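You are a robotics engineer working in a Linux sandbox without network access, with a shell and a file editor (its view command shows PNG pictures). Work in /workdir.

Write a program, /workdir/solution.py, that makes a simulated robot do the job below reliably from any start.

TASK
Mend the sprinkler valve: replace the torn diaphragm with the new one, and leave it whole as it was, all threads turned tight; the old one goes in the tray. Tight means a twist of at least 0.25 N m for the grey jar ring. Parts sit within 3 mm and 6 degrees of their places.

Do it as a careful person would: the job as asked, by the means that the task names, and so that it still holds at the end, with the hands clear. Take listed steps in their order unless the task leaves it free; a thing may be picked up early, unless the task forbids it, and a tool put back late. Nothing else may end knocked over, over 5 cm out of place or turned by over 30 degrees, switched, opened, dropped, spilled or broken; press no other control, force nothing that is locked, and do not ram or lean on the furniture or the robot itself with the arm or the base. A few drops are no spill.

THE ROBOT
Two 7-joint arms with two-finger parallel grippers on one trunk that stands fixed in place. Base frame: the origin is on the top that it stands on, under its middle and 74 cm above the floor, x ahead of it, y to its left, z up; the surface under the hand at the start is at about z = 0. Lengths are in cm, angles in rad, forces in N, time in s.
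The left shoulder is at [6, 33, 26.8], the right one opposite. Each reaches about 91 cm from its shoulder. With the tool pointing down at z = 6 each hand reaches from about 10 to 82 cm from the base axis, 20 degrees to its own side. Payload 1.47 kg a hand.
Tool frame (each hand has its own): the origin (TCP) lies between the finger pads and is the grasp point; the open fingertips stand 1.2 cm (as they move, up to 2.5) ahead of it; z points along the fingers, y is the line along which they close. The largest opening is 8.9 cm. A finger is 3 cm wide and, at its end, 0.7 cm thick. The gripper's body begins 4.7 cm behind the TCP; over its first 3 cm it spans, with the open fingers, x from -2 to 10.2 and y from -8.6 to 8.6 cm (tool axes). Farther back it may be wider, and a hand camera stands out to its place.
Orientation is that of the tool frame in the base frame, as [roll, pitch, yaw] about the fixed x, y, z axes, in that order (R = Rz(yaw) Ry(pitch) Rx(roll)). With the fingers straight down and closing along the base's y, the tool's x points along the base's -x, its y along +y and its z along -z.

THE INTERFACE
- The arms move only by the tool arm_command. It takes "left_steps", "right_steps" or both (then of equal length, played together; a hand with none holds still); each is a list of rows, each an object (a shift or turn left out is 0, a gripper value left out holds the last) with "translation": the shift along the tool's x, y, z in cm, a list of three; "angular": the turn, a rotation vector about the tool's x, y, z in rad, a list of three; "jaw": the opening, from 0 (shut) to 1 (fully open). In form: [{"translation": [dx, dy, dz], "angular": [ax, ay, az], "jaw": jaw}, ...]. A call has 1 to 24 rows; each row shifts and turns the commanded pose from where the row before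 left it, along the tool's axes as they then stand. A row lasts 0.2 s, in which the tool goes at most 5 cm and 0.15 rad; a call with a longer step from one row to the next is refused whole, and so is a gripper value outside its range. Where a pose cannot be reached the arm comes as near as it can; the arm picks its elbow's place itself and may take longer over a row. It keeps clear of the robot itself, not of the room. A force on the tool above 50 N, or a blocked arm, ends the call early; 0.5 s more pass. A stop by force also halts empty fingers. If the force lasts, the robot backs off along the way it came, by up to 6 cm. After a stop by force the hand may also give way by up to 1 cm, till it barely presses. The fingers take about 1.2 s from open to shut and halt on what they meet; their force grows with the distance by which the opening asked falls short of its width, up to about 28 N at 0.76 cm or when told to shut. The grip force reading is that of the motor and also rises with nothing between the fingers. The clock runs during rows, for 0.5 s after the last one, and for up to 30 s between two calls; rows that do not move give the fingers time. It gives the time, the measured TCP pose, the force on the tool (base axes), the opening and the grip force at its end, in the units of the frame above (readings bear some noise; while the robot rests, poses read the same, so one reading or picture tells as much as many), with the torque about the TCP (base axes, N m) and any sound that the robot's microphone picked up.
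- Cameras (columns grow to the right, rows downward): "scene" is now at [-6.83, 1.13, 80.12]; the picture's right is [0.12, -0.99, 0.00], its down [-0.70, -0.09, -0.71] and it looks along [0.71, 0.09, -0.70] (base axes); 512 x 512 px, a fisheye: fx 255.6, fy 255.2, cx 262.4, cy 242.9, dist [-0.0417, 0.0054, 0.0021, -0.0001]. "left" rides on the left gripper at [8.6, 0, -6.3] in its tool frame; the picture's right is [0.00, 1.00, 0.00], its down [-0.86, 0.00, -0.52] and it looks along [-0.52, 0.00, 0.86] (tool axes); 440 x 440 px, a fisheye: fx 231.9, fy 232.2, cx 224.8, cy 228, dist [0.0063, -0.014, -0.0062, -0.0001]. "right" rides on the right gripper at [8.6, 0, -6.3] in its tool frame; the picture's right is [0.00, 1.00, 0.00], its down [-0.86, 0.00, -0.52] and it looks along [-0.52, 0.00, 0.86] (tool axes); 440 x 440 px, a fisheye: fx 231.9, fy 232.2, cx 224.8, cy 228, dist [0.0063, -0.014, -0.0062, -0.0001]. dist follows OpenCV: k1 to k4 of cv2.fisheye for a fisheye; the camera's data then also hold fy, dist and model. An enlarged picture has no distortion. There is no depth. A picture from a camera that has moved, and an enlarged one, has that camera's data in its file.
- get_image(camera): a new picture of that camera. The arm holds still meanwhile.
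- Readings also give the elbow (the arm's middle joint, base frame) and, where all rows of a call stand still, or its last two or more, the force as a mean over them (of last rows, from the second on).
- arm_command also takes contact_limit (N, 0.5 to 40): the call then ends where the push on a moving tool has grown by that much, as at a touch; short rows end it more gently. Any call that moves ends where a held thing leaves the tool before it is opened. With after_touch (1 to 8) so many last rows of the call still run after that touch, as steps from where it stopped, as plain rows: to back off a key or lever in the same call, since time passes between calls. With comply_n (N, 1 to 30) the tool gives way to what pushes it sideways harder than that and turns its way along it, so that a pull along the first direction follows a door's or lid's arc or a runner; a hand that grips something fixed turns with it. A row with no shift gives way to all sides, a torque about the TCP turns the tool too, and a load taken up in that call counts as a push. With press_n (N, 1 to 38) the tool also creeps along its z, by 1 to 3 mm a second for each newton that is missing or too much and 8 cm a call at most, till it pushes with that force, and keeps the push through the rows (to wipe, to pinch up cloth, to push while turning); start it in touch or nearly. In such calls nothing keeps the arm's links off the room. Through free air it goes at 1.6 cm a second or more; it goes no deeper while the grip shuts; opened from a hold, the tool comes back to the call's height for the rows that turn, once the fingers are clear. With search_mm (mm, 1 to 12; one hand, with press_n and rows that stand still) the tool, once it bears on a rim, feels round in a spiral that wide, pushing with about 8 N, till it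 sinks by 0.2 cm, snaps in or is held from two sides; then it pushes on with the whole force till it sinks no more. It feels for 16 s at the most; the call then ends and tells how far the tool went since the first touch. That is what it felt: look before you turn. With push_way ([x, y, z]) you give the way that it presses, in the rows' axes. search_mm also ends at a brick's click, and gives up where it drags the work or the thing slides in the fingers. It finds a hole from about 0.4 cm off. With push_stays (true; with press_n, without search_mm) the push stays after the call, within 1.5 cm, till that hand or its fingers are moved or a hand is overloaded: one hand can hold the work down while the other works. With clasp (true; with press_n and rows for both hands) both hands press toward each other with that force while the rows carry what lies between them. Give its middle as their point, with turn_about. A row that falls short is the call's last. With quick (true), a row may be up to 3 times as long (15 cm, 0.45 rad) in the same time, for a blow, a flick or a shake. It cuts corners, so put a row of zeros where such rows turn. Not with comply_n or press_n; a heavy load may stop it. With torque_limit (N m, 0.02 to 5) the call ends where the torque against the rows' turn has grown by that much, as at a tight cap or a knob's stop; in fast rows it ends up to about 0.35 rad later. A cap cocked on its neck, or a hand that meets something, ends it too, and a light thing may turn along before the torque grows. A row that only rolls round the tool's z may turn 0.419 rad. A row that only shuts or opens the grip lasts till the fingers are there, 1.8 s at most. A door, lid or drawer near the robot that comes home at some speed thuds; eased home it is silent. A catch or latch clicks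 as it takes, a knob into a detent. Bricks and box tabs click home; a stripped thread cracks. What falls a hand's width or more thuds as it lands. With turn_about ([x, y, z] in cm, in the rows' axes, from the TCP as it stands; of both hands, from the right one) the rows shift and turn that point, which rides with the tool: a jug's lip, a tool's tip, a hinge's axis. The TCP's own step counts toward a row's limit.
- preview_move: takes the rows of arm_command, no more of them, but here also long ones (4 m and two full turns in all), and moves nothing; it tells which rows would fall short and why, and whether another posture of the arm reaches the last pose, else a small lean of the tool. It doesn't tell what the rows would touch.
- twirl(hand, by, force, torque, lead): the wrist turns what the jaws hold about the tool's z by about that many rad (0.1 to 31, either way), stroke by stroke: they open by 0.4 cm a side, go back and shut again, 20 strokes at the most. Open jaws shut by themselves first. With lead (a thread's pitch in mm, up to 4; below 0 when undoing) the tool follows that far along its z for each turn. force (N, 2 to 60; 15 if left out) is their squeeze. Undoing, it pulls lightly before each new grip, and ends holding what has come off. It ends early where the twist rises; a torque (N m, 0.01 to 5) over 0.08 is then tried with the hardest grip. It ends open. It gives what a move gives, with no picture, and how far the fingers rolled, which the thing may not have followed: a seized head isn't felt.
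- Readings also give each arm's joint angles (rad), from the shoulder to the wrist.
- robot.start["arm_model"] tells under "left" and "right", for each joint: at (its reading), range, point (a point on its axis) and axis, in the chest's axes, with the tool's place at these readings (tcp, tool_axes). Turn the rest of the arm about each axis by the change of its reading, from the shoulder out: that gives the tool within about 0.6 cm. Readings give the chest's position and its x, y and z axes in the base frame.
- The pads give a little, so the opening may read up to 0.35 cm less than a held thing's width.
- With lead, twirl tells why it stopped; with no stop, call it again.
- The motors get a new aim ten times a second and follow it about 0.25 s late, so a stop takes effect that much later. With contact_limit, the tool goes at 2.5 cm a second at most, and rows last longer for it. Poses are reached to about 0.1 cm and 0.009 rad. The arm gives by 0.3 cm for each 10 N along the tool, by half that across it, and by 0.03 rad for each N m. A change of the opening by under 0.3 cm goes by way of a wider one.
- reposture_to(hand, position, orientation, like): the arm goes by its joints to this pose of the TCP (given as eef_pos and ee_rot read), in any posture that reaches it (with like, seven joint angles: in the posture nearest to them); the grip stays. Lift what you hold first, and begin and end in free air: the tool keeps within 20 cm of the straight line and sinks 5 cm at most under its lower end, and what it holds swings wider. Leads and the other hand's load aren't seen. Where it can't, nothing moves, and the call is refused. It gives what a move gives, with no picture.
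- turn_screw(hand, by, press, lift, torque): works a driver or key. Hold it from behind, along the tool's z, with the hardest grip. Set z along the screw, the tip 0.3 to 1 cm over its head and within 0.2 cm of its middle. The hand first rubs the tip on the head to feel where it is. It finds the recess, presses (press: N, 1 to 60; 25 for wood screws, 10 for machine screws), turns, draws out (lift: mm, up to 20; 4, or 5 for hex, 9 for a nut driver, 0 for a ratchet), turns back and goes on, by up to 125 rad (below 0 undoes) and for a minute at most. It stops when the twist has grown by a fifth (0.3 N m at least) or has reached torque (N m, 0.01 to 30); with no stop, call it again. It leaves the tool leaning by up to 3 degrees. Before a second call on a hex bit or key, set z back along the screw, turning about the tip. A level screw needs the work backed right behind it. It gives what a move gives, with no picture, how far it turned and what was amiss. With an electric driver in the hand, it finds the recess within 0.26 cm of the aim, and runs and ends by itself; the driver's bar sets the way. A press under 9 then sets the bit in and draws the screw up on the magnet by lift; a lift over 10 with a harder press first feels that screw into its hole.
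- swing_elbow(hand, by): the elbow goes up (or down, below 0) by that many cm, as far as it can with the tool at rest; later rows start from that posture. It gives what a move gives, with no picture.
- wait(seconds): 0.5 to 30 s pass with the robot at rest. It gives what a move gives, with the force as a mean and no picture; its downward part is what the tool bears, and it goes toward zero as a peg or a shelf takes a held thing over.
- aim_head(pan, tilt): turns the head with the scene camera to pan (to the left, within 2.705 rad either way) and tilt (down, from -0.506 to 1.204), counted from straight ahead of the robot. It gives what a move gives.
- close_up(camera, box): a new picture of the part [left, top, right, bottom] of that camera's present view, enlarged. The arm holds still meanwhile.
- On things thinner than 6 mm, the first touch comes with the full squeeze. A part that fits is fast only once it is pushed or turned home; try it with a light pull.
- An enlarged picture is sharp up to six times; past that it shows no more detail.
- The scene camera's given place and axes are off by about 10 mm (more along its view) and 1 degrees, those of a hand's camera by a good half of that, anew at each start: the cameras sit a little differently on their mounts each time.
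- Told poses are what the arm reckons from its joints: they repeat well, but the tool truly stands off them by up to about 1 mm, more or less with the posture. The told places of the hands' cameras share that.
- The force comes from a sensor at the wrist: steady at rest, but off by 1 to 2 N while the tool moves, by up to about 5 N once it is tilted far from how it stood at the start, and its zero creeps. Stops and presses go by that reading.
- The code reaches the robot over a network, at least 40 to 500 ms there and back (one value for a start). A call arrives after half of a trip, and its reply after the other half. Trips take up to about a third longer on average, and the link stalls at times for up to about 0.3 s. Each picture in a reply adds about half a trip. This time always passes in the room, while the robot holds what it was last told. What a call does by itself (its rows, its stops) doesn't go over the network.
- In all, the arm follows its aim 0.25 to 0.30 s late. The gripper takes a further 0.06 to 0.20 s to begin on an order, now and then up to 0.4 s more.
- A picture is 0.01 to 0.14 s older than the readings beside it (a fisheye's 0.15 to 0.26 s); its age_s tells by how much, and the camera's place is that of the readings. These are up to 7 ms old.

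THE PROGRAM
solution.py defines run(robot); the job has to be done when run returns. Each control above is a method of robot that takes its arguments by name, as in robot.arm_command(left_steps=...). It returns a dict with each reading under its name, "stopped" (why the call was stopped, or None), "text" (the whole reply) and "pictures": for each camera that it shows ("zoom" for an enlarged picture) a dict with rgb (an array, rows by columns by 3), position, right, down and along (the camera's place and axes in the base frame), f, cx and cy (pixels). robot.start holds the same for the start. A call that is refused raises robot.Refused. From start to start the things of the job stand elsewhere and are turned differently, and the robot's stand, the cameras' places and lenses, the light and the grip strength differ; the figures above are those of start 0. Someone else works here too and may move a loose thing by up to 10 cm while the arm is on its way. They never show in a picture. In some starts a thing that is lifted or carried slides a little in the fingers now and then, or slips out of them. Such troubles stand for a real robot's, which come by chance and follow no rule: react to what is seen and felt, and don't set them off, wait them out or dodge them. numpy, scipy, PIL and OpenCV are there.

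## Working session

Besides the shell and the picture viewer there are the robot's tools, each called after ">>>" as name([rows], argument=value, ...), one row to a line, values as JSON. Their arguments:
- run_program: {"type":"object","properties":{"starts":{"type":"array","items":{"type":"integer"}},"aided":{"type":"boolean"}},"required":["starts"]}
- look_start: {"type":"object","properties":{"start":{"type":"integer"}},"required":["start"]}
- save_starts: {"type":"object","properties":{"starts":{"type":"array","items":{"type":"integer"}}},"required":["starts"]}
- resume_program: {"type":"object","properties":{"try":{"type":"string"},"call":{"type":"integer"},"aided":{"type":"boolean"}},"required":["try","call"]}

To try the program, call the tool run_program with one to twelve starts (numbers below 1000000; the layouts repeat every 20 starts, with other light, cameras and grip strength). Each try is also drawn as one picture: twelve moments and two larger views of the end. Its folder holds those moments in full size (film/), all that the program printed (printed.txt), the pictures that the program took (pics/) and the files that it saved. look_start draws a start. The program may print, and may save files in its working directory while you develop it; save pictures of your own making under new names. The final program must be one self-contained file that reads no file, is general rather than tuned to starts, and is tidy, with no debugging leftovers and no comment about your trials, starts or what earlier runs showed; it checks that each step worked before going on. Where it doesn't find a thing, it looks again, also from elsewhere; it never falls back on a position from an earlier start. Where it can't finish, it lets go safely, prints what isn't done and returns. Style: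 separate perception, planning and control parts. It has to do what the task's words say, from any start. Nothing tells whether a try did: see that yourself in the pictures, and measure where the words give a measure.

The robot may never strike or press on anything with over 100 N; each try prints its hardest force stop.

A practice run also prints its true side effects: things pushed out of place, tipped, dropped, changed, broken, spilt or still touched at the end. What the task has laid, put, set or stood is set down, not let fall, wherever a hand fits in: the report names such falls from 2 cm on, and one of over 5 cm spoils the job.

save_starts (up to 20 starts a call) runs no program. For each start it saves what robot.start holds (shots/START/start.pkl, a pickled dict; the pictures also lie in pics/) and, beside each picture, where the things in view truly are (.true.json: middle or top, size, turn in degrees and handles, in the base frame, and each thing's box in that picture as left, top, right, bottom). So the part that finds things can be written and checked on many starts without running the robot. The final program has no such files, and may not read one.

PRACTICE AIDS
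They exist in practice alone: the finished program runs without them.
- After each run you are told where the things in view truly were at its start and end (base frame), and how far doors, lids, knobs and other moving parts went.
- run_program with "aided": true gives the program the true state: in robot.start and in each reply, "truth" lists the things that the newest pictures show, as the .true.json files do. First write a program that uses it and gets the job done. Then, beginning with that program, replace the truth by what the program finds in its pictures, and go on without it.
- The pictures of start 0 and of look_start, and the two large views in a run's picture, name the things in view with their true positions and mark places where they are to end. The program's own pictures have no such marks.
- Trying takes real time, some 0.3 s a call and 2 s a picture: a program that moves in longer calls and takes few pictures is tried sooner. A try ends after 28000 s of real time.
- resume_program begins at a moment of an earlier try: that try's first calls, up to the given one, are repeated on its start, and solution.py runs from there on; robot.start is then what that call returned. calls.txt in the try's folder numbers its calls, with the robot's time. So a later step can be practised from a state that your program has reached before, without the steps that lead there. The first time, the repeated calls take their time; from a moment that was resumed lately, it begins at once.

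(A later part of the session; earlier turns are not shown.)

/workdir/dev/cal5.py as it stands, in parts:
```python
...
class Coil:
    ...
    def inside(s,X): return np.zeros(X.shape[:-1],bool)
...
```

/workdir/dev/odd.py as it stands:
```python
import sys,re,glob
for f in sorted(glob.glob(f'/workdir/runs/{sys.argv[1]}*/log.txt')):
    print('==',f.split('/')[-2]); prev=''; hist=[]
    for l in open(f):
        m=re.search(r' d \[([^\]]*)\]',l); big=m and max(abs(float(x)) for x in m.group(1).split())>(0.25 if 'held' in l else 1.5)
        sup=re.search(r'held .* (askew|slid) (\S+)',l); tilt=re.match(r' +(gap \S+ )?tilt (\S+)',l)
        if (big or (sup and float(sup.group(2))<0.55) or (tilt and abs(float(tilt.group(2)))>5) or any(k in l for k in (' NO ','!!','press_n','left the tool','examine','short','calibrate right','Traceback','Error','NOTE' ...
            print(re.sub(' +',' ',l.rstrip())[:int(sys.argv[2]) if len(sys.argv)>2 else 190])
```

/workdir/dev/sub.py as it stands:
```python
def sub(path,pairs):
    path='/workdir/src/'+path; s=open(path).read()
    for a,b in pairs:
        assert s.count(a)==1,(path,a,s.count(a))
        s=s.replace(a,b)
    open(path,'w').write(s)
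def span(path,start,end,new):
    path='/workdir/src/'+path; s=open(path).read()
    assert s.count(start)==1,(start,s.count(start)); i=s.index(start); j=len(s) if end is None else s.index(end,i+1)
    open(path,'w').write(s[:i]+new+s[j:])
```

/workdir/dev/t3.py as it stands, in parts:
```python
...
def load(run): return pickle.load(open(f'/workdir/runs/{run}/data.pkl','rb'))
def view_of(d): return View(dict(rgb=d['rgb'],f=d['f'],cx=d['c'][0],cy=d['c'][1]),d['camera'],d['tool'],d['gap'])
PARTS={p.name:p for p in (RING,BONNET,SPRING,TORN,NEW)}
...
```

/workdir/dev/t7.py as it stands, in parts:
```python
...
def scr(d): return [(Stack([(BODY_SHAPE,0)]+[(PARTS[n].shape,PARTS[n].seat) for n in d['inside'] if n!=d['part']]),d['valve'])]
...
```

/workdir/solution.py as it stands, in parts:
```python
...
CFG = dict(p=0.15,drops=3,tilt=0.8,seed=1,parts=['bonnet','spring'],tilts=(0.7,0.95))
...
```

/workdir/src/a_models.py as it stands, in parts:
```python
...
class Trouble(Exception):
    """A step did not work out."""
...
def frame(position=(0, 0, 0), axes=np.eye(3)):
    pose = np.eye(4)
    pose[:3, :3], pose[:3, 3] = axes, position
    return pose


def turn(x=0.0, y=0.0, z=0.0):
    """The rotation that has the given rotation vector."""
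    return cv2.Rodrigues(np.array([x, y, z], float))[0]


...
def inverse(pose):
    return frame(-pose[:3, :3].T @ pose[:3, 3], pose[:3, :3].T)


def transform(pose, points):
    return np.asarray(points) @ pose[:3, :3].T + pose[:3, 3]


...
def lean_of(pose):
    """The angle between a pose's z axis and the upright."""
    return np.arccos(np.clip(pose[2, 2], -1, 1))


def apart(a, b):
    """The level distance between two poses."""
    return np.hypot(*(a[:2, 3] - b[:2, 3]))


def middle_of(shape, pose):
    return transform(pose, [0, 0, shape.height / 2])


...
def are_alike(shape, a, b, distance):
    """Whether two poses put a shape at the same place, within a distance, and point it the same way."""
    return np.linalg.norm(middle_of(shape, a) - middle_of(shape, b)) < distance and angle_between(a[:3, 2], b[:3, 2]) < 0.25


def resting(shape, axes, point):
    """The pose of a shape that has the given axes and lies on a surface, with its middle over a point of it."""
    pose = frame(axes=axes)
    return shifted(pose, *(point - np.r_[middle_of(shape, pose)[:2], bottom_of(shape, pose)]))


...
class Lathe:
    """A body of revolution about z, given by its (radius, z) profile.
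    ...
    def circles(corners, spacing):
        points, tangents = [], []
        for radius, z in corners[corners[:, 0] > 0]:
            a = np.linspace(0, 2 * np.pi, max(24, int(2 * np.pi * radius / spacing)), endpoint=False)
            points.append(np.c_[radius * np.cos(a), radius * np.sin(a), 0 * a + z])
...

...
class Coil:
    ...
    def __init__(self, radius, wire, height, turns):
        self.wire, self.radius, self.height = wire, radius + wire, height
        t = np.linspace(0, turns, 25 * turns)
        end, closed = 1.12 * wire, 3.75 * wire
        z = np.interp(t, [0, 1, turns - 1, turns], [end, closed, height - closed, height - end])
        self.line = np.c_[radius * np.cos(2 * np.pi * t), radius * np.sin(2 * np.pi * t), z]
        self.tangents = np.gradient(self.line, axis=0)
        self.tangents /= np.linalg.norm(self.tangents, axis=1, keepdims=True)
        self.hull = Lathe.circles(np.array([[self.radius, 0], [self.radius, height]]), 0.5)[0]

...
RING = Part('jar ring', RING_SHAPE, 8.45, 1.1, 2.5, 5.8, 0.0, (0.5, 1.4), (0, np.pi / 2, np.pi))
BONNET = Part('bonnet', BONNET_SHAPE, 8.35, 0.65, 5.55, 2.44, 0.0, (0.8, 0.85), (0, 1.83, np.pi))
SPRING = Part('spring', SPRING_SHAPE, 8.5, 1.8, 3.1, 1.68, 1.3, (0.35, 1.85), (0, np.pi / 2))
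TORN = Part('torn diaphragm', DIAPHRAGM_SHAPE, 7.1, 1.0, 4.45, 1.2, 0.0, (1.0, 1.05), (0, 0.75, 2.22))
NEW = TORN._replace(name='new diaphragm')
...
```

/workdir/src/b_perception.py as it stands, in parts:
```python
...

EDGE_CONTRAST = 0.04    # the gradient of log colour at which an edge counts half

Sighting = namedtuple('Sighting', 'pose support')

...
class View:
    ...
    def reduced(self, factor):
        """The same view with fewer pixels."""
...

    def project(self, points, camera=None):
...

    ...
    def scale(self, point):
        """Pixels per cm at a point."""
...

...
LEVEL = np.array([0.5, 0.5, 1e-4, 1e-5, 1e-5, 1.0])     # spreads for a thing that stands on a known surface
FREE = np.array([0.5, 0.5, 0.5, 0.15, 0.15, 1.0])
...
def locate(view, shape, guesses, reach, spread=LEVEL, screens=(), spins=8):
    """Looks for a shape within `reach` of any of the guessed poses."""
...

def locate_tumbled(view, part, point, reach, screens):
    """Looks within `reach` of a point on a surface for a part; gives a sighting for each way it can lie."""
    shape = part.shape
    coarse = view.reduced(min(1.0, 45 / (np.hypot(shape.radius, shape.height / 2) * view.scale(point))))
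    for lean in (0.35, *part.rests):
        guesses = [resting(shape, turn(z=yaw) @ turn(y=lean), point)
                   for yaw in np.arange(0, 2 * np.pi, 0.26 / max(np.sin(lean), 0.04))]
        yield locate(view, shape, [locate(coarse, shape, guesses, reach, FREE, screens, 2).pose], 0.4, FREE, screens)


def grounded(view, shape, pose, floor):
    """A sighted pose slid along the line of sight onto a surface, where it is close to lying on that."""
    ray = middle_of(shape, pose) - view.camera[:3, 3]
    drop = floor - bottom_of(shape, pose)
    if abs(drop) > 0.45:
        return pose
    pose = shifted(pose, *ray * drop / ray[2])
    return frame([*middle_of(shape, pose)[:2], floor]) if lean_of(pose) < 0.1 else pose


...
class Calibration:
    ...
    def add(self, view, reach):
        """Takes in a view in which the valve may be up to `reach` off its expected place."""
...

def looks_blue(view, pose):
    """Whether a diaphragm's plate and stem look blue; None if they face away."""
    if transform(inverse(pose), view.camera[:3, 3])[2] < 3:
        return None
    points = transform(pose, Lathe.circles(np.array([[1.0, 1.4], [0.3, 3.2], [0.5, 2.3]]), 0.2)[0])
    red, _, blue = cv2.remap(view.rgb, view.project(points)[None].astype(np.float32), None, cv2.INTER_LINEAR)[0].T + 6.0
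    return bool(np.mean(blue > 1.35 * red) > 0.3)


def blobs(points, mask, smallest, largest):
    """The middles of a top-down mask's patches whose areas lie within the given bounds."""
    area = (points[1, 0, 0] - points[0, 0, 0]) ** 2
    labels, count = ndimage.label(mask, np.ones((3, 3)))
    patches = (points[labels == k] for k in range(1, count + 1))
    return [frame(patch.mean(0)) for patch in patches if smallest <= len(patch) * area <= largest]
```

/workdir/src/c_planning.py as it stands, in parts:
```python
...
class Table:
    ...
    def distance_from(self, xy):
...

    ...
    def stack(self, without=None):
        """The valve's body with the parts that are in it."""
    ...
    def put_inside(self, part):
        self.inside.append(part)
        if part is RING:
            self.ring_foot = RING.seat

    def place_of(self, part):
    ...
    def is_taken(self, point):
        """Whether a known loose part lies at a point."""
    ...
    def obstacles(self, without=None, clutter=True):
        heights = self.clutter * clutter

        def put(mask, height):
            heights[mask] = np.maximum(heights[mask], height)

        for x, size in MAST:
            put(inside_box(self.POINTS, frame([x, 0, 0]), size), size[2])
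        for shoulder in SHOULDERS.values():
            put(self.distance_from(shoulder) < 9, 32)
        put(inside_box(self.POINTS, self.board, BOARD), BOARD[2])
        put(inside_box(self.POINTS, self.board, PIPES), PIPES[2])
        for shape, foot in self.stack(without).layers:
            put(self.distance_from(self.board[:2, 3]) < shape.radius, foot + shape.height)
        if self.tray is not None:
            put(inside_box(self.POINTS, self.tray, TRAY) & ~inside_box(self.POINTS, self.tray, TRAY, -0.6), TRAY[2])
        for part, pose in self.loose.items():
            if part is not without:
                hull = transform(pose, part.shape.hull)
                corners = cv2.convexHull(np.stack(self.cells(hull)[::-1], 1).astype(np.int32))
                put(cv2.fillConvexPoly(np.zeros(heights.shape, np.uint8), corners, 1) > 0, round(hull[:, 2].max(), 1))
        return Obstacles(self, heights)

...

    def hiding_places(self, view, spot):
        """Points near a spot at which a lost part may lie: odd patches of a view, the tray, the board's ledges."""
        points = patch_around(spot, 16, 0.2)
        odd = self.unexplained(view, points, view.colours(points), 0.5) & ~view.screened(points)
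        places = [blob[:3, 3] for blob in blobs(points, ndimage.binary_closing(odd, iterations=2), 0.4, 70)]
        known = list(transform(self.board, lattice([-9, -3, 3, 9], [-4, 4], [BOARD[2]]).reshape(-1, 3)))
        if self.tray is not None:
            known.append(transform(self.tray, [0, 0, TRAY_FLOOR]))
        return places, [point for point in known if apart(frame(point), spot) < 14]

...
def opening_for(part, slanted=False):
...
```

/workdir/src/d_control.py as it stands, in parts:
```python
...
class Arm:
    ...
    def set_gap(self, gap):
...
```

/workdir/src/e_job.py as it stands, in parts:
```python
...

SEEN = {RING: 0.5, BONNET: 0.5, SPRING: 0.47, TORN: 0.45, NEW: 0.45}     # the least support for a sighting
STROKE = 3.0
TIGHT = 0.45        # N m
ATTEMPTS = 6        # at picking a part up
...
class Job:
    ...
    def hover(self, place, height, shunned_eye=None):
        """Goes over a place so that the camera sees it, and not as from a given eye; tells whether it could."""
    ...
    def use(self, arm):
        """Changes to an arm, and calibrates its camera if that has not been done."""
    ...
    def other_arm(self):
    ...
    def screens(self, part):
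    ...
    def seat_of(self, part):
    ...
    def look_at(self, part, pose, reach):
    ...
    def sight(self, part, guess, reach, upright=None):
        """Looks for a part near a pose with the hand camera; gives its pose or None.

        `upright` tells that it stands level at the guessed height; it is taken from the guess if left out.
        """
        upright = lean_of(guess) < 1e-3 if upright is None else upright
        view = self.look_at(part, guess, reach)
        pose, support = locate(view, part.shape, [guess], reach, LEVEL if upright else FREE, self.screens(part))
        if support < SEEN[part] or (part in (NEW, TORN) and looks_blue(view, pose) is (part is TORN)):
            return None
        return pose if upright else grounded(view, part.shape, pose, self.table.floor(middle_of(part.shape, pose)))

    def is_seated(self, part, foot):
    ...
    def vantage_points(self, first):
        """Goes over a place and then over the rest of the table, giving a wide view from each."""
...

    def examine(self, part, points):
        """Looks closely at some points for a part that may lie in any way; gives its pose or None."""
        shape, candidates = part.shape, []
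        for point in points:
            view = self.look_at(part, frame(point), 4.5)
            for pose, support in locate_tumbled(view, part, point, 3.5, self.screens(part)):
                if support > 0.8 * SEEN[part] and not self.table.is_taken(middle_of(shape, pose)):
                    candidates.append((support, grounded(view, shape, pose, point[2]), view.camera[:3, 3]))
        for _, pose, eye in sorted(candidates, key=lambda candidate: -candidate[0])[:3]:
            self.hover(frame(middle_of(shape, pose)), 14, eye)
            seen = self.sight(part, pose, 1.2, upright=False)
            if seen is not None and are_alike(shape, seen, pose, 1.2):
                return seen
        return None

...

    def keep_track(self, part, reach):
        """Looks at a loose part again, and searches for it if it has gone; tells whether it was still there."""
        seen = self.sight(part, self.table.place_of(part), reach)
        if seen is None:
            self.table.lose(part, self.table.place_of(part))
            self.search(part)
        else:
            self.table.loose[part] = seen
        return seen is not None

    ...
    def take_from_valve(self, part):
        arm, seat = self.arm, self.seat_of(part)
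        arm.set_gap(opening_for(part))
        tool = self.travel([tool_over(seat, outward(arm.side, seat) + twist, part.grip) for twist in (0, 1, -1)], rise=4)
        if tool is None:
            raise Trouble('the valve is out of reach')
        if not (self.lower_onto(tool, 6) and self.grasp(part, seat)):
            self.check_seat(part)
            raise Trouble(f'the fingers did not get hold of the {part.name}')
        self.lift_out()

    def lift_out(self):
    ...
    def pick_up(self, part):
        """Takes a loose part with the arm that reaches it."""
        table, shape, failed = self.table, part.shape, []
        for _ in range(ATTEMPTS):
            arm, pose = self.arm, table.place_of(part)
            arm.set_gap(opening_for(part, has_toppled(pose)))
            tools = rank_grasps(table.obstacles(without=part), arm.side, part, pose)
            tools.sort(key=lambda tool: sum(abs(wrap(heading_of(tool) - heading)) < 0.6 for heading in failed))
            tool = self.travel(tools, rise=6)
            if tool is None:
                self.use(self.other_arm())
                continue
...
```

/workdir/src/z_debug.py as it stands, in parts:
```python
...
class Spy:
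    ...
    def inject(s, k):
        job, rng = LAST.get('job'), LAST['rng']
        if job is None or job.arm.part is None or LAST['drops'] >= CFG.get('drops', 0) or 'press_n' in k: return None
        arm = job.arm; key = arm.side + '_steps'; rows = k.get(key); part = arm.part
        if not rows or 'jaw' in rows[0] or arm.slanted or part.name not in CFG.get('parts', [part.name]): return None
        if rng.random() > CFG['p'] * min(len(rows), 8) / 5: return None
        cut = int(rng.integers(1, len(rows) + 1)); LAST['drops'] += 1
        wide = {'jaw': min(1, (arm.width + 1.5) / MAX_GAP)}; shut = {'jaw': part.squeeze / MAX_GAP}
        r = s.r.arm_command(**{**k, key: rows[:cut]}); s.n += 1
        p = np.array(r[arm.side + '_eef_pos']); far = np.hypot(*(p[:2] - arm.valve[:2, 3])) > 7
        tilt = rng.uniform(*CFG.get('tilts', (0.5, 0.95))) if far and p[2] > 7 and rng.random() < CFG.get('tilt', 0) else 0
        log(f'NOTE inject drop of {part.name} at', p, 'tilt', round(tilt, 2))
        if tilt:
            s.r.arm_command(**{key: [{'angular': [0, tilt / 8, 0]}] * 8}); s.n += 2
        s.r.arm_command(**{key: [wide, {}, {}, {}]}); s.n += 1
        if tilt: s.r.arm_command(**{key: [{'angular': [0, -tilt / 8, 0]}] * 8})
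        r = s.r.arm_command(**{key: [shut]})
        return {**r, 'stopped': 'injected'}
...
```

>>> run_program(starts=[0,2,5,8], aided=true)

```text
start 0: the program ran to its end; ended at 731 s after 549 calls; force stops 0; side effects: none; picture: runs/026_start0/film.png
truly, at the start (base frame, cm): new diaphragm middle [17.5, 2.5, 1.6], turned 87.0 degrees; green valve bonnet middle [27.5, 11.0, 11.1], turned -90.0 degrees; grey jar ring middle [27.5, 11.0, 8.7], turned -90.0 degrees; scrap tray top [33.0, -12.5, 0.4], turned -90.0 degrees; valve leaflet middle [53.7, 2.7, 13.3], turned -91.0 degrees; tray middle [33.0, -12.5, 1.2], turned -90.0 degrees; orange grommet middle [33.0, -25.0, 1.9], turned -90.0 degrees; saddle washer middle [27.5, -25.0, 1.7], turned -90.0 degrees; washer board middle [27.5, -25.0, 0.8], turned -90.0 degrees; saddle washer middle [22.0, -25.0, 1.7], turned -90.0 degrees; saddle bolt middle [33.5, -32.5, 1.5], turned -90.0 degrees
truly, at the end (base frame, cm): new diaphragm middle [27.5, 11.0, 8.7], turned 95.0 degrees; green valve bonnet middle [27.6, 11.0, 11.1], turned -90.0 degrees; grey jar ring middle [27.5, 11.0, 8.7], turned -79.0 degrees; torn diaphragm middle [33.5, -12.2, 2.0], turned -46.0 degrees; scrap tray top [33.0, -12.5, 0.4], turned -90.0 degrees; saddle leaflet middle [55.9, -54.0, 13.3], turned -90.0 degrees; drilled pipe middle [37.6, -54.0, 2.5], turned -90.0 degrees; pipe rest middle [37.5, -54.0, 1.1], turned -90.0 degrees; saddle bolt middle [33.5, -38.0, 1.5], turned -90.0 degrees; saddle bolt middle [33.5, -32.5, 1.5], turned -90.0 degrees; saddle outlet middle [22.5, -73.0, 2.2], turned -90.0 degrees; lower saddle half middle [22.5, -34.5, 1.0], turned -90.0 degrees
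take out the bonnet: the bonnet caught on the valve
take out the spring: the bonnet slipped out of the fingers
take out the spring: the spring slipped out of the fingers
lift the spring off the valve: the spring could not be picked up
lift the spring off the valve: the spring is not at hand
The valve is mended and the torn diaphragm is in the tray.

start 2: the program ran to its end; ended at 354 s after 217 calls; force stops 0; side effects: none; picture: runs/026_start2/film.png
truly, at the start (base frame, cm): new diaphragm middle [8.5, 6.4, 1.6], turned 159.0 degrees; green valve bonnet middle [27.5, 16.0, 11.1], turned -90.0 degrees; grey jar ring middle [27.5, 16.0, 8.7], turned -90.0 degrees; scrap tray top [17.5, -6.9, 0.4], turned 148.0 degrees; valve leaflet middle [46.4, 21.7, 13.3], turned -80.0 degrees; orange grommet middle [33.0, -20.0, 1.9], turned -90.0 degrees; saddle washer middle [27.5, -20.0, 1.7], turned -90.0 degrees; washer board middle [27.5, -20.0, 0.8], turned -90.0 degrees; tray middle [17.5, -6.9, 1.2], turned 148.0 degrees; saddle bolt middle [33.5, -27.5, 1.5], turned -90.0 degrees; saddle washer middle [22.0, -20.0, 1.7], turned -90.0 degrees
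truly, at the end (base frame, cm): new diaphragm middle [8.5, 6.4, 1.6], turned 159.0 degrees; valve spring middle [27.5, 16.1, 9.6], turned -86.0 degrees; green valve bonnet middle [15.7, 8.1, 2.9], turned -127.0 degrees; grey jar ring middle [32.5, -4.5, 1.0], turned -54.0 degrees; torn diaphragm middle [27.5, 16.0, 8.7], turned -90.0 degrees; scrap tray top [17.5, -6.9, 0.4], turned 148.0 degrees; saddle leaflet middle [55.9, -49.0, 13.3], turned -90.0 degrees; drilled pipe middle [37.6, -49.0, 2.5], turned -90.0 degrees; pipe rest middle [37.5, -49.0, 1.1], turned -90.0 degrees; saddle bolt middle [33.5, -33.0, 1.5], turned -90.0 degrees; saddle outlet middle [22.5, -68.0, 2.2], turned -90.0 degrees; valve leaflet middle [46.4, 21.7, 13.3], turned -80.0 degrees; saddle bolt middle [33.5, -27.5, 1.5], turned -90.0 degrees
take out the bonnet: the bonnet caught on the valve
take out the spring: the bonnet slipped out of the fingers
take out the spring: the spring slipped out of the fingers
lift the spring off the valve: the spring could not be picked up
lift the spring off the valve: the spring could not be picked up
lift the spring off the valve: the spring could not be picked up
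lift the spring off the valve: the spring could not be picked up
Not done: lift the spring off the valve; take out the torn diaphragm; put the torn diaphragm in the tray; put in the new diaphragm; put in the spring; put in the bonnet; put in the jar ring; tighten the ring

start 5: the program ran to its end; ended at 824 s after 615 calls; force stops 0; side effects: none; picture: runs/026_start5/film.png
truly, at the start (base frame, cm): new diaphragm middle [39.7, 10.6, 1.6], turned 137.0 degrees; green valve bonnet middle [32.5, 21.0, 11.1], turned -90.0 degrees; grey jar ring middle [32.5, 21.0, 8.7], turned -90.0 degrees; scrap tray top [19.6, -2.8, 0.4], turned 130.0 degrees; valve leaflet middle [55.8, 17.5, 13.3], turned -96.0 degrees; orange grommet middle [38.0, -15.0, 1.9], turned -90.0 degrees; saddle washer middle [32.5, -15.0, 1.7], turned -90.0 degrees; washer board middle [32.5, -15.0, 0.8], turned -90.0 degrees; saddle bolt middle [38.5, -22.5, 1.5], turned -90.0 degrees; saddle washer middle [27.0, -15.0, 1.7], turned -90.0 degrees; tray middle [19.6, -2.8, 1.2], turned 130.0 degrees
truly, at the end (base frame, cm): new diaphragm middle [32.5, 21.0, 8.7], turned -121.0 degrees; green valve bonnet middle [32.5, 21.0, 11.1], turned -13.0 degrees; grey jar ring middle [32.5, 21.0, 8.7], turned -80.0 degrees; torn diaphragm middle [19.4, -2.7, 2.0], turned 161.0 degrees; scrap tray top [19.6, -2.8, 0.4], turned 130.0 degrees; drilled pipe middle [42.6, -44.0, 2.5], turned -90.0 degrees; saddle leaflet middle [60.9, -44.0, 13.3], turned -90.0 degrees; pipe rest middle [42.5, -44.0, 1.1], turned -90.0 degrees; saddle outlet middle [27.5, -63.0, 2.2], turned -90.0 degrees; saddle bolt middle [38.5, -28.0, 1.5], turned -90.0 degrees
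take out the bonnet: the bonnet caught on the valve
take out the spring: the bonnet slipped out of the fingers
take out the spring: the spring slipped out of the fingers
lift the spring off the valve: the spring is not at hand
take out the torn diaphragm: the spring slipped out of the fingers
The valve is mended and the torn diaphragm is in the tray.

start 8: the program ran to its end; ended at 327 s after 239 calls; force stops 0; side effects: none; picture: runs/026_start8/film.png
truly, at the start (base frame, cm): new diaphragm middle [14.8, 2.9, 1.6], turned -62.0 degrees; green valve bonnet middle [22.5, 16.0, 11.1], turned -90.0 degrees; grey jar ring middle [22.5, 16.0, 8.7], turned -90.0 degrees; scrap tray top [12.8, -9.2, 0.4], turned 160.0 degrees; valve leaflet middle [41.6, 25.3, 13.3], turned -76.0 degrees; orange grommet middle [28.0, -20.0, 1.9], turned -90.0 degrees; saddle washer middle [22.5, -20.0, 1.7], turned -90.0 degrees
truly, at the end (base frame, cm): new diaphragm middle [14.8, 2.9, 1.6], turned -62.0 degrees; valve spring middle [22.5, 16.0, 9.6], turned -95.0 degrees; green valve bonnet middle [31.1, 8.7, 2.9], turned 160.0 degrees; grey jar ring middle [27.2, -4.9, 1.0], turned 86.0 degrees; torn diaphragm middle [22.5, 16.0, 8.7], turned -90.0 degrees; scrap tray top [12.8, -9.2, 0.4], turned 160.0 degrees; saddle leaflet middle [50.9, -49.0, 13.3], turned -90.0 degrees; drilled pipe middle [32.6, -49.0, 2.5], turned -90.0 degrees; pipe rest middle [32.5, -49.0, 1.1], turned -90.0 degrees; valve leaflet middle [41.6, 25.3, 13.3], turned -76.0 degrees; saddle bolt middle [28.5, -33.0, 1.5], turned -90.0 degrees; saddle outlet middle [17.5, -68.0, 2.2], turned -90.0 degrees
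take out the bonnet: the bonnet caught on the valve
take out the spring: the bonnet slipped out of the fingers
take out the spring: the spring slipped out of the fingers
lift the spring off the valve: the spring could not be picked up
lift the spring off the valve: the spring could not be picked up
lift the spring off the valve: the spring could not be picked up
lift the spring off the valve: the spring could not be picked up
Not done: lift the spring off the valve; take out the torn diaphragm; put the torn diaphragm in the tray; put in the new diaphragm; put in the spring; put in the bonnet; put in the jar ring; tighten the ring
```

```bash
cd /workdir; sed -n '/take_from_valve bonnet/,$p' runs/026_start2/log.txt | sed 's/  */ /g' | cut -c1-200 | head -60; python dev/odd.py 026_start0 170 | head -50
```

```text
#98 t176.1 take_from_valve bonnet
#103 t185.2 grasp bonnet [27.65 15.97 8.35]
 #106 sight bonnet OK 0.87 [27.64 15.96 8.35] d [-0.01 -0.01 -0. ] lean 0 TRUE [27.5, 16.0, 11.1] foot 8.3 tilt 0
 gap 2.45 tilt 0.0 twist -0.28 elbow [-8.09, 33.61, 53.02]
NOTE inject drop of bonnet at [27.41 16.04 14.13] tilt 0
 #109 t194.0 left {'contact_limit': 8} [27.4, 16.04, 14.1] F [-0.4, 0.0, -0.1] gap 2.45 injected
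 #110 t195.9 left {'contact_limit': 12} [27.47, 15.96, 14.12] F [0.1, 0.2, 0.2] gap 2.45 the force on the tool changed by as muc
#110 t195.9 release
 tilt 0.0 twist -0.28 elbow [-8.38, 33.7, 52.9]
 !! take_from_valve Trouble the bonnet caught on the valve
#111 t197.4 take_from_valve bonnet
#116 t204.0 grasp bonnet [27.65 15.97 8.35]
 #119 sight bonnet OK 0.9 [27.7 15.91 8.35] d [ 0.05 -0.06 -0. ] lean 0 TRUE [27.5, 16.0, 11.1] foot 8.3 tilt 0
 gap 2.45 tilt -0.0 twist -0.26 elbow [-7.98, 33.6, 53.1]
#120 t210.7 set_down [17. 7.5 0. ]
NOTE inject drop of bonnet at [16.75 7.65 16.15] tilt 0
 #126 t219.3 left {} [16.75, 7.64, 16.17] F [-0.3, 0.0, 0.2] gap 0.0 injected
 !! set_down Dropped the bonnet slipped out of the fingers
#126 t219.3 search bonnet
 #133 examine [15.02 9.83 0. ] [0.45, 0.9, 0.34, 0.44] [15.91 8. 2.97] lean 0 TRUE [15.7, 8.1, 2.9] foot 0.0 tilt 0
 #134 examine [23.23 4.97 0. ] [0.32, 0.32, 0.18, 0.27] [25.68 6.28 -0.88] lean 7 yaw 64 TRUE [15.7, 8.1, 2.9] foot 0.0 tilt 0
 #135 examine [24.34 -7.23 0. ] [0.38, 0.36, 0.38, 0.34] [21. -6.29 2.33] lean 108 yaw 146 TRUE [15.7, 8.1, 2.9] foot 0.0 tilt 0
 #140 sight bonnet OK 0.89 [15.87 8.03 0.06] d [-0.02 -0. 0.06] lean 0 TRUE [15.7, 8.1, 2.9] foot 0.0 tilt 0
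#140 t236.4 take_from_valve spring
#145 t246.4 grasp spring [27.65 15.97 8.5 ]
 #148 sight spring OK 0.74 [27.59 15.96 8.5 ] d [-0.06 -0. 0. ] lean 0 TRUE [27.5, 16.0, 9.6] foot 8.5 tilt 0
 gap 1.67 tilt 0.0 twist -0.24 elbow [-5.81, 33.81, 54.11]
NOTE inject drop of spring at [27.55 15.83 13.63] tilt 0
 #151 t256.2 left {'contact_limit': 8} [27.55, 15.81, 13.61] F [-0.2, 0.3, 0.0] gap 1.22 injected
 !! take_from_valve Dropped the spring slipped out of the fingers
#151 t256.2 search spring
 #157 examine [27.65 15.97 9.1 ] [0.81, 0.59, 0.36] [28.06 15.83 10.87] lean 22 yaw -48 TRUE [27.5, 16.1, 9.6] foot 8.5 tilt 0
 #162 sight spring OK 0.52 [27.21 16.27 9.44] d [-0.43 0.02 0.03] lean 23 yaw -54 TRUE [27.5, 16.1, 9.6] foot 8.5 tilt 0
#162 t269.5 pick_up spring
#165 t277.3 calibrate
 right [27.36 15.98 -0. ] [-0.24 -0.33 -0.44] offset [-0.07 -0. -0.08]
 !! pick_up Trouble the spring could not be picked up
#199 t333.9 pick_up spring
 !! pick_up Trouble the spring could not be picked up
#205 t340.5 pick_up spring
 !! pick_up Trouble the spring could not be picked up
#211 t347.2 pick_up spring
 !! pick_up Trouble the spring could not be picked up
== 026_start0
NOTE inject drop of bonnet at [27.48 11. 14.23] tilt 0
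 !! take_from_valve Trouble the bonnet caught on the valve
NOTE inject drop of bonnet at [38.31 19.05 16.06] tilt 0
 #132 examine [36.98 19.42 0. ] [0.57, 0.83, 0.55, 0.45] [38.53 18.94 2.74] lean 0 TRUE [38.4, 18.9, 2.9] foot 0.0 tilt 0
NOTE inject drop of spring at [27.54 11.01 13.59] tilt 0
 #154 examine [27.6 11.04 9.1 ] [0.63, 0.54, 0.25] [28.14 10.58 11.94] lean 21 yaw -60 TRUE [27.5, 11.0, 9.6] foot 8.5 tilt 0
 #166 sight spring NO 0.44 [28.57 9.93 11.08] d [ 1.42 -0.59 -0.1 ] lean 20 yaw -59 TRUE [27.5, 11.0, 9.6] foot 8.5 tilt 0
 #174 examine [27.6 11.04 9.1 ] [0.63, 0.51, 0.28] [27.52 11.1 10.33] lean 14 yaw -44 TRUE [27.5, 11.0, 9.6] foot 8.5 tilt 0
 #179 sight spring NO 0.46 [27.2 11.15 9.52] d [-0.14 -0.13 0.21] lean 15 yaw -50 TRUE [27.5, 11.0, 9.6] foot 8.5 tilt 0
 #185 examine [32.15 13.12 0. ] [0.0, 0.12, 0.0] [30.08 14.88 1.17] lean 9 yaw -109 TRUE [27.5, 11.0, 9.6] foot 8.5 tilt 0
 #186 examine [22.35 18.72 0. ] [0.46, 0.33, 0.43] [25.53 21.06 1.97] lean 30 yaw -97 TRUE [27.5, 11.0, 9.6] foot 8.5 tilt 0
 #191 sight spring NO 0.24 [25.48 21.3 1.41] d [-0.11 -0.31 0.39] lean 28 yaw -101
 #196 sight spring NO 0.14 [25.61 23.2 -1.15] d [0.11 1.67 0.06] lean 95 yaw 87
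 #197 examine [23.63 8. 1.6 ] [0.0, 0.0, 0.0] [23.63 8. 2.92] lean 20 yaw 0 TRUE [27.5, 11.0, 9.6] foot 8.5 tilt 0
 #198 examine [23.57 14. 1.6 ] [0.34, 0.3, 0.42] [26.26 13.2 2.79] lean 78 yaw 4 TRUE [27.5, 11.0, 9.6] foot 8.5 tilt 0
 #199 examine [31.63 8.08 1.6 ] [0.3, 0.2, 0.28] [28.57 8.01 3.67] lean 33 yaw 97 TRUE [27.5, 11.0, 9.6] foot 8.5 tilt 0
 #200 examine [31.57 14.08 1.6 ] [0.36, 0.37, 0.36] [28.64 14.14 4.14] lean 27 yaw 44 TRUE [27.5, 11.0, 9.6] foot 8.5 tilt 0
 #201 examine [23.69 2. 1.6 ] [0.0, 0.42, 0.0] [22.78 4.14 3.65] lean 16 yaw 66 TRUE [27.5, 11.0, 9.6] foot 8.5 tilt 0
 #206 sight spring NO 0.22 [23.15 4.34 3.37] d [0.5 0.48 0.77] lean 15 yaw 69
 #211 sight spring NO 0.0 [25.12 13.06 2.41] d [0. 0. 0.] lean 78 yaw 4 TRUE [27.5, 11.0, 9.6] foot 8.5 tilt 0
 #217 examine [27.6 11.04 9.1 ] [0.52, 0.4, 0.52] [27.46 11.12 9.66] lean 79 yaw -16 TRUE [27.5, 11.0, 9.6] foot 8.5 tilt 0
 #222 sight spring NO 0.4 [25.87 11.61 9.41] d [-0.55 0.2 -0.04] lean 77 yaw -16 TRUE [27.5, 11.0, 9.6] foot 8.5 tilt 0
 #237 sight spring NO 0.37 [28.93 10.65 10.7 ] d [ 0.86 -0.23 0.03] lean 24 yaw -15 TRUE [27.5, 11.0, 9.6] foot 8.5 tilt 0
 #248 sight spring NO 0.37 [29.01 10.71 11.25] d [ 0.67 -0.1 0.17] lean 28 yaw -18 TRUE [27.5, 11.0, 9.6] foot 8.5 tilt 0
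 #259 sight spring NO 0.34 [28.71 10.79 10.73] d [ 0.51 -0.11 -0. ] lean 26 yaw -16 TRUE [27.5, 11.0, 9.6] foot 8.5 tilt 0
 #269 sight spring NO 0.4 [28.59 10.84 10.61] d [ 0.41 -0.16 -0.03] lean 25 yaw -10 TRUE [27.5, 11.0, 9.6] foot 8.5 tilt 0
 #278 sight spring NO 0.43 [28.87 10.74 10.71] d [ 0.66 -0.15 -0.12] lean 26 yaw -8 TRUE [27.5, 11.0, 9.6] foot 8.5 tilt 0
 !! pick_up Trouble the spring could not be picked up
 #288 sight spring NO 0.37 [28.82 10.85 10.89] d [ 0.48 -0.06 -0.05] lean 28 yaw 0 TRUE [27.5, 11.0, 9.6] foot 8.5 tilt 0
 #295 sight spring NO 0.36 [25.99 11.1 11.1 ] d [-2.35 0.18 0.16] lean 25 yaw -2 TRUE [27.5, 11.0, 9.6] foot 8.5 tilt 0
 #302 examine [27.6 11.04 9.1 ] [0.53, 0.8, 0.34] [27.48 11.14 9.54] lean 3 TRUE [27.5, 11.0, 9.6] foot 8.5 tilt 0
 !! pick_up Trouble the spring is not at hand
 #388 t492.1 left {'press_n': 6, 'comply_n': 1} [27.53, 10.98, 11.53] F [0.0, -0.1, 6.0] gap 1.2
 #489 t619.8 left {'press_n': 6, 'comply_n': 1} [27.47, 11.03, 10.96] F [-0.4, 0.1, 6.5] gap 5.76
```

```bash
cd /workdir && python - <<'EOF'
exec(open('dev/sub.py').read())
span('b_perception.py','def locate_tumbled','def grounded','''def locate_tumbled(view, part, point, reach, screens):
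    """Looks within `reach` of a point on a surface for a part; gives a sighting for each way it can lie."""
    shape = part.shape
    coarse = view.reduced(min(1.0, 45 / (np.hypot(shape.radius, shape.height / 2) * view.scale(point))))
    for lean in (PROPPED, *part.rests):
        guesses = [resting(shape, turn(z=yaw) @ turn(y=lean), point)
                   for yaw in np.arange(0, 2 * np.pi, 0.26 / max(np.sin(lean), 0.04))]
        spread = [0.5, 0.5, 1e-4, 0.15 * np.sin(lean) + 1e-5, 0.15 if lean == PROPPED else 1e-5, 1.0]
        rough = locate(coarse, shape, guesses, reach, spread, screens, spins=2).pose
        yield locate(view, shape, [rough], 0.4, FREE, screens)


def agreeing(shape, first, second):
    """The best sighting of the second view that one of the first view bears out, or None."""
    pairs = [(a.support + b.support, b) for a in first for b in second if are_alike(shape, a.pose, b.pose, 1.2)]
    return max(pairs, key=lambda pair: pair[0])[1] if pairs else None


''')
sub('b_perception.py',[("Sighting = namedtuple(","PROPPED = 0.3           # a typical lean of a part that has come to lie on an edge\n\nSighting = namedtuple("),
("edge counts half\n\nPROPPED","edge counts half\nPROPPED")])
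sub('a_models.py',[("        self.hull = Lathe.circles(np.array([[self.radius, 0], [self.radius, height]]), 0.5)[0]",
"        self.profile = np.array([[self.radius, 0], [self.radius, height]])\n        self.hull = Lathe.circles(self.profile, 0.5)[0]")])
sub('c_planning.py',[
("""        for shape, foot in self.stack(without).layers:
            put(self.distance_from(self.board[:2, 3]) < shape.radius, foot + shape.height)
""","""        from_valve = self.distance_from(self.board[:2, 3])
        for shape, foot in self.stack(without).layers:
            for radius, z in shape.profile:
                put(from_valve < radius, foot + z)
"""),
('''    def hiding_places(self, view, spot):
        """Points near a spot at which a lost part may lie: odd patches of a view, the tray, the board's ledges."""''',
'''    def hiding_places(self, view, spot):
        """Points near a spot at which a lost part may lie: odd patches of a view, then the board and the tray."""'''),
('''        return places, [point for point in known if apart(frame(point), spot) < 14]''',
'''        known = [point for point in known if apart(frame(point), spot) < 14]
        return [point for some in (places, known) for point in sorted(some, key=lambda p: apart(frame(p), spot))[:5]]'''),
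])
span('e_job.py','    def examine(self','    def keep_track','''    def examine(self, part, point):
        """Looks at a point from two sides for a part that may lie in any way; gives its pose or None."""
        shape = part.shape

        def sightings(near, reach):
            view = self.look_at(part, frame(near), reach + 1)
            return view, [Sighting(grounded(view, shape, pose, self.table.floor(middle_of(shape, pose))), support)
                          for pose, support in locate_tumbled(view, part, near, reach, self.screens(part))
                          if support > 0.9 * SEEN[part] and not self.table.is_taken(middle_of(shape, pose))]

        view, first = sightings(point, 3.5)
        if not first:
            return None
        near = np.r_[middle_of(shape, max(first, key=lambda sighting: sighting.support).pose)[:2], point[2]]
        self.hover(frame(near), 10 + shape.height, view.camera[:3, 3])
        view, second = sightings(near, 2.5)
        found = agreeing(shape, first, second)
        return found.pose if found and is_recognised(view, part, found) else None

    def search(self, part):
        """Finds a lost part, be it in the valve, on it or anywhere on the table."""
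        table, last, seat = self.table, self.table.lost[part], self.seat_of(part)
        self.arm.set_gap(opening_for(part))
        near_valve = apart(last, seat) < 7
        if near_valve and self.hover(seat, part.grip + 6) and self.is_seated(part, part.seat):
            table.put_inside(part)
            return
        for spot, view in self.vantage_points(last):
            for point in [seat[:3, 3]] * int(near_valve and apart(spot, seat) < 20) + table.hiding_places(view, spot):
                pose = self.examine(part, point)
                if pose is not None:
                    table.put_loose(part, pose)
                    return
        raise Trouble(f'the {part.name} was not found')

''')
sub('e_job.py',[
('''        pose, support = locate(view, part.shape, [guess], reach, LEVEL if upright else FREE, self.screens(part))
        if support < SEEN[part] or (part in (NEW, TORN) and looks_blue(view, pose) is (part is TORN)):
            return None
        return pose if upright else grounded(view, part.shape, pose, self.table.floor(middle_of(part.shape, pose)))
''','''        found = locate(view, part.shape, [guess], reach, LEVEL if upright else FREE, self.screens(part))
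        if not is_recognised(view, part, found):
            return None
        floor = self.table.floor(middle_of(part.shape, found.pose))
        return found.pose if upright else grounded(view, part.shape, found.pose, floor)
'''),
("SEEN = {RING: 0.5, BONNET: 0.5, SPRING: 0.47, TORN: 0.45, NEW: 0.45}     # the least support for a sighting\n",""),
('''        table, shape, failed = self.table, part.shape, []
''','''        table, shape, failed, out_of_reach = self.table, part.shape, [], set()
'''),
('''            if tool is None:
                self.use(self.other_arm())
                continue
''','''            if tool is None:
                out_of_reach.add(arm)
                if self.other_arm() in out_of_reach:
                    break
                self.use(self.other_arm())
                continue
'''),
])
sub('b_perception.py',[("Sighting = namedtuple(","SEEN = {RING: 0.5, BONNET: 0.5, SPRING: 0.47, TORN: 0.45, NEW: 0.45}     # the least support for a sighting\n\nSighting = namedtuple("),
("on an edge\n\nSEEN","on an edge\nSEEN")])
span('b_perception.py','def looks_blue','def blobs','''def is_recognised(view, part, sighting):
    """Whether a sighting is good enough; a diaphragm that shows its plate and stem must have their colour too."""
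    if sighting.support < SEEN[part]:
        return False
    if part not in (NEW, TORN) or transform(inverse(sighting.pose), view.camera[:3, 3])[2] < 3:
        return True
    points = transform(sighting.pose, Lathe.circles(np.array([[1.0, 1.4], [0.3, 3.2], [0.5, 2.3]]), 0.2)[0])
    pixels = view.project(points)[None].astype(np.float32)
    red, _, blue = cv2.remap(view.rgb, pixels, None, cv2.INTER_LINEAR)[0].T + 6.0
    return (np.mean(blue > 1.35 * red) > 0.3) == (part is NEW)


''')
sub('c_planning.py',[('''        self.inside.append(part)
        if part is RING:
            self.ring_foot = RING.seat
''','''        self.lost.pop(part, None)
        self.inside.append(part)
        if part is RING:
            self.ring_foot = RING.seat

    def put_loose(self, part, pose):
        self.lost.pop(part, None)
        self.loose[part] = pose
''')])
sub('z_debug.py',[("        if rng.random() > CFG['p']","        if apart(arm.aim, arm.valve) < 2 and arm.aim[2, 3] < part.seat + part.grip + 1.2: return None\n        if apart(arm.aim, arm.valve) < 2 and rng.random() > CFG.get('valve', 1): return None\n        if rng.random() > CFG['p']")])
EOF
cat > dev/t11.py <<'EOF'
exec(open('/workdir/dev/t7.py').read().split("def job")[0])
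def job(a):
    run,d=a; part=PARTS[d['part']]; v=view_of(d)
    t=[t for t in d['truth'] or [] if d['part'].split()[0] in t['name'] and d['part'].split()[-1] in t['name']]
    p=d['guess'][:3,3].copy() if 'guess' in d else np.r_[np.array(d['t']['centre'])[:2]+[1,-1],0]
    if not t or np.hypot(*(p[:2]-t[0]['centre'][:2]))>4: return None
    if p[2]>5: p[2]=part.seat
    out=list(locate_tumbled(v,part,p,3.5,scr(d)))
    return f"{run} {d['n']} {part.name} true {t[0]['tilt']} "+' | '.join(f"{s.support:.2f} {np.degrees(lean_of(s.pose)):.0f} e{np.linalg.norm(middle_of(part.shape,s.pose)-t[0]['centre']):.1f}" for s in out)
if __name__=='__main__':
    runs=[r.split('/')[-1] for r in sorted(glob.glob(f'/workdir/runs/{sys.argv[1]}*'))]
    with Pool(8) as p: out=p.map(job,[(r,d) for r in runs for d in load(r) if d.get('examined') or 't' in d])
    for o in out:
        if o: print(o)
EOF
python dev/t11.py 026; python dev/t11.py 024_start5;  python dev/t11.py 025
```

```text
026_start0 132 bonnet true 0 0.45 16 e0.9 | 0.84 0 e0.2 | 0.39 102 e2.5 | 0.46 179 e1.5
026_start0 154 spring true 0 0.67 12 e0.5 | 0.64 5 e0.7 | 0.29 90 e1.5
026_start0 174 spring true 0 0.72 15 e0.3 | 0.73 1 e0.3 | 0.35 97 e1.9
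026_start0 217 spring true 0 0.65 19 e0.3 | 0.72 0 e0.2 | 0.59 91 e0.3
026_start0 302 spring true 0 0.73 9 e0.3 | 0.78 2 e0.2 | 0.46 85 e1.3
026_start2 133 bonnet true 0 0.89 0 e0.3 | 0.90 0 e0.2 | 0.34 108 e3.9 | 0.50 170 e1.5
026_start2 157 spring true 0 0.69 15 e0.9 | 0.83 1 e0.1 | 0.52 92 e0.1
026_start5 132 bonnet true 105 0.55 24 e5.4 | 0.39 2 e6.8 | 0.79 104 e0.1 | 0.43 178 e5.0
026_start5 155 spring true 0 0.73 15 e0.4 | 0.80 0 e0.3 | 0.36 88 e1.8
026_start5 192 spring true 0 0.75 19 e0.4 | 0.77 1 e0.2 | 0.52 88 e0.6
026_start5 217 spring true 0 0.71 16 e0.5 | 0.71 0 e0.3 | 0.47 92 e1.3
026_start5 233 spring true 0 0.60 18 e1.1 | 0.54 4 e3.8 | 0.49 87 e1.3
026_start5 304 new diaphragm true 0 0.91 0 e0.2 | 0.90 0 e0.2 | 0.62 37 e0.4 | 0.59 128 e0.9
026_start5 355 spring true 0 0.76 12 e0.3 | 0.66 2 e0.2 | 0.47 95 e0.9
026_start5 386 spring true 0 0.64 14 e0.4 | 0.64 2 e0.4 | 0.48 97 e1.0
026_start5 455 bonnet true 105 0.32 11 e8.7 | 0.35 2 e7.7 | 0.79 104 e0.2 | 0.34 179 e1.5
026_start8 151 bonnet true 0 0.43 19 e0.8 | 0.82 0 e0.2 | 0.22 101 e5.5 | 0.43 179 e1.0
026_start8 173 spring true 0 0.63 27 e1.0 | 0.74 1 e0.2 | 0.51 91 e1.5
024_start5 170 jar ring true 0 0.50 3 e0.3 | 0.47 2 e0.2 | 0.34 91 e1.8 | 0.49 173 e1.7
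024_start5 175 jar ring true 0 0.69 1 e0.1 | 0.70 1 e0.1 | 0.40 91 e1.3 | 0.46 178 e1.3
024_start5 180 jar ring true 0 0.65 0 e0.1 | 0.66 0 e0.1 | 0.24 91 e1.0 | 0.42 173 e2.1
024_start5 186 jar ring true 0 0.53 5 e0.2 | 0.50 5 e0.2 | 0.19 89 e1.5 | 0.39 174 e0.8
024_start5 191 jar ring true 0 0.40 14 e0.4 | 0.48 2 e0.5 | 0.35 90 e1.6 | 0.33 179 e1.5
024_start5 199 bonnet true 105 0.35 12 e1.8 | 0.29 2 e1.7 | 0.73 105 e0.2 | 0.29 177 e1.4
024_start5 205 bonnet true 105 0.34 17 e2.6 | 0.33 2 e2.3 | 0.64 104 e0.2 | 0.36 177 e2.9
024_start5 211 bonnet true 105 0.43 15 e1.6 | 0.35 1 e1.2 | 0.73 105 e0.2 | 0.39 178 e1.5
024_start5 218 bonnet true 105 0.36 17 e1.3 | 0.36 3 e1.1 | 0.68 105 e0.2 | 0.35 179 e1.4
024_start5 223 bonnet true 105 0.34 25 e1.6 | 0.29 1 e1.7 | 0.76 105 e0.2 | 0.36 179 e2.1
024_start5 232 torn diaphragm true 0 0.51 19 e0.3 | 0.79 0 e0.2 | 0.42 42 e0.5 | 0.41 127 e0.9
024_start5 237 torn diaphragm true 0 0.90 0 e0.1 | 0.90 0 e0.1 | 0.38 42 e0.5 | 0.60 130 e1.0
024_start5 242 torn diaphragm true 0 0.81 0 e0.2 | 0.80 0 e0.2 | 0.37 42 e0.8 | 0.61 132 e1.0
024_start5 248 torn diaphragm true 0 0.89 0 e0.2 | 0.91 0 e0.2 | 0.39 45 e0.6 | 0.44 127 e0.3
024_start5 253 torn diaphragm true 0 0.87 0 e0.1 | 0.86 0 e0.1 | 0.36 42 e0.6 | 0.48 126 e0.5
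025_start0 94 jar ring true 0 0.79 2 e0.2 | 0.79 3 e0.2 | 0.36 95 e1.9 | 0.37 159 e1.1
025_start0 132 jar ring true 0 0.62 32 e0.3 | 0.60 2 e0.3 | 0.49 94 e1.2 | 0.53 176 e0.5
025_start0 156 bonnet true 0 0.48 22 e0.4 | 0.83 0 e0.2 | 0.34 104 e2.4 | 0.37 166 e1.4
025_start1 98 jar ring true 0 0.83 2 e0.2 | 0.84 2 e0.1 | 0.46 93 e3.1 | 0.54 171 e0.4
025_start1 136 jar ring true 0 0.70 30 e0.6 | 0.71 1 e0.2 | 0.17 92 e2.7 | 0.51 177 e1.0
025_start1 164 bonnet true 0 0.54 15 e0.5 | 0.83 0 e0.1 | 0.40 103 e2.9 | 0.47 176 e1.7
025_start2 106 jar ring true 15 0.78 16 e0.2 | 0.45 5 e0.2 | 0.42 91 e1.2 | 0.41 176 e1.3
025_start5 92 jar ring true 15 0.75 15 e0.2 | 0.46 10 e0.1 | 0.34 93 e1.3 | 0.39 173 e1.1
025_start7 94 jar ring true 0 0.77 2 e0.2 | 0.77 2 e0.2 | 0.43 92 e1.5 | 0.55 168 e0.4
025_start7 134 jar ring true 0 0.65 20 e0.4 | 0.66 3 e0.1 | 0.27 92 e2.7 | 0.94 172 e1.7
025_start7 169 bonnet true 0 0.53 15 e0.4 | 0.80 0 e0.2 | 0.34 103 e3.4 | 0.34 179 e0.9
025_start7 201 bonnet true 0 0.50 15 e1.0 | 0.77 0 e0.2 | 0.21 106 e6.3 | 0.39 174 e1.3
025_start9 93 jar ring true 0 0.79 1 e0.1 | 0.81 1 e0.1 | 0.45 90 e3.5 | 0.50 173 e3.7
025_start9 131 jar ring true 0 0.69 1 e0.1 | 0.69 1 e0.1 | 0.47 94 e1.6 | 0.51 178 e0.7
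025_start9 154 bonnet true 0 0.44 16 e0.5 | 0.82 0 e0.1 | 0.30 104 e3.9 | 0.37 166 e1.0
025_start9 297 spring true 0 0.80 13 e0.5 | 0.63 1 e0.1 | 0.36 95 e0.5
```

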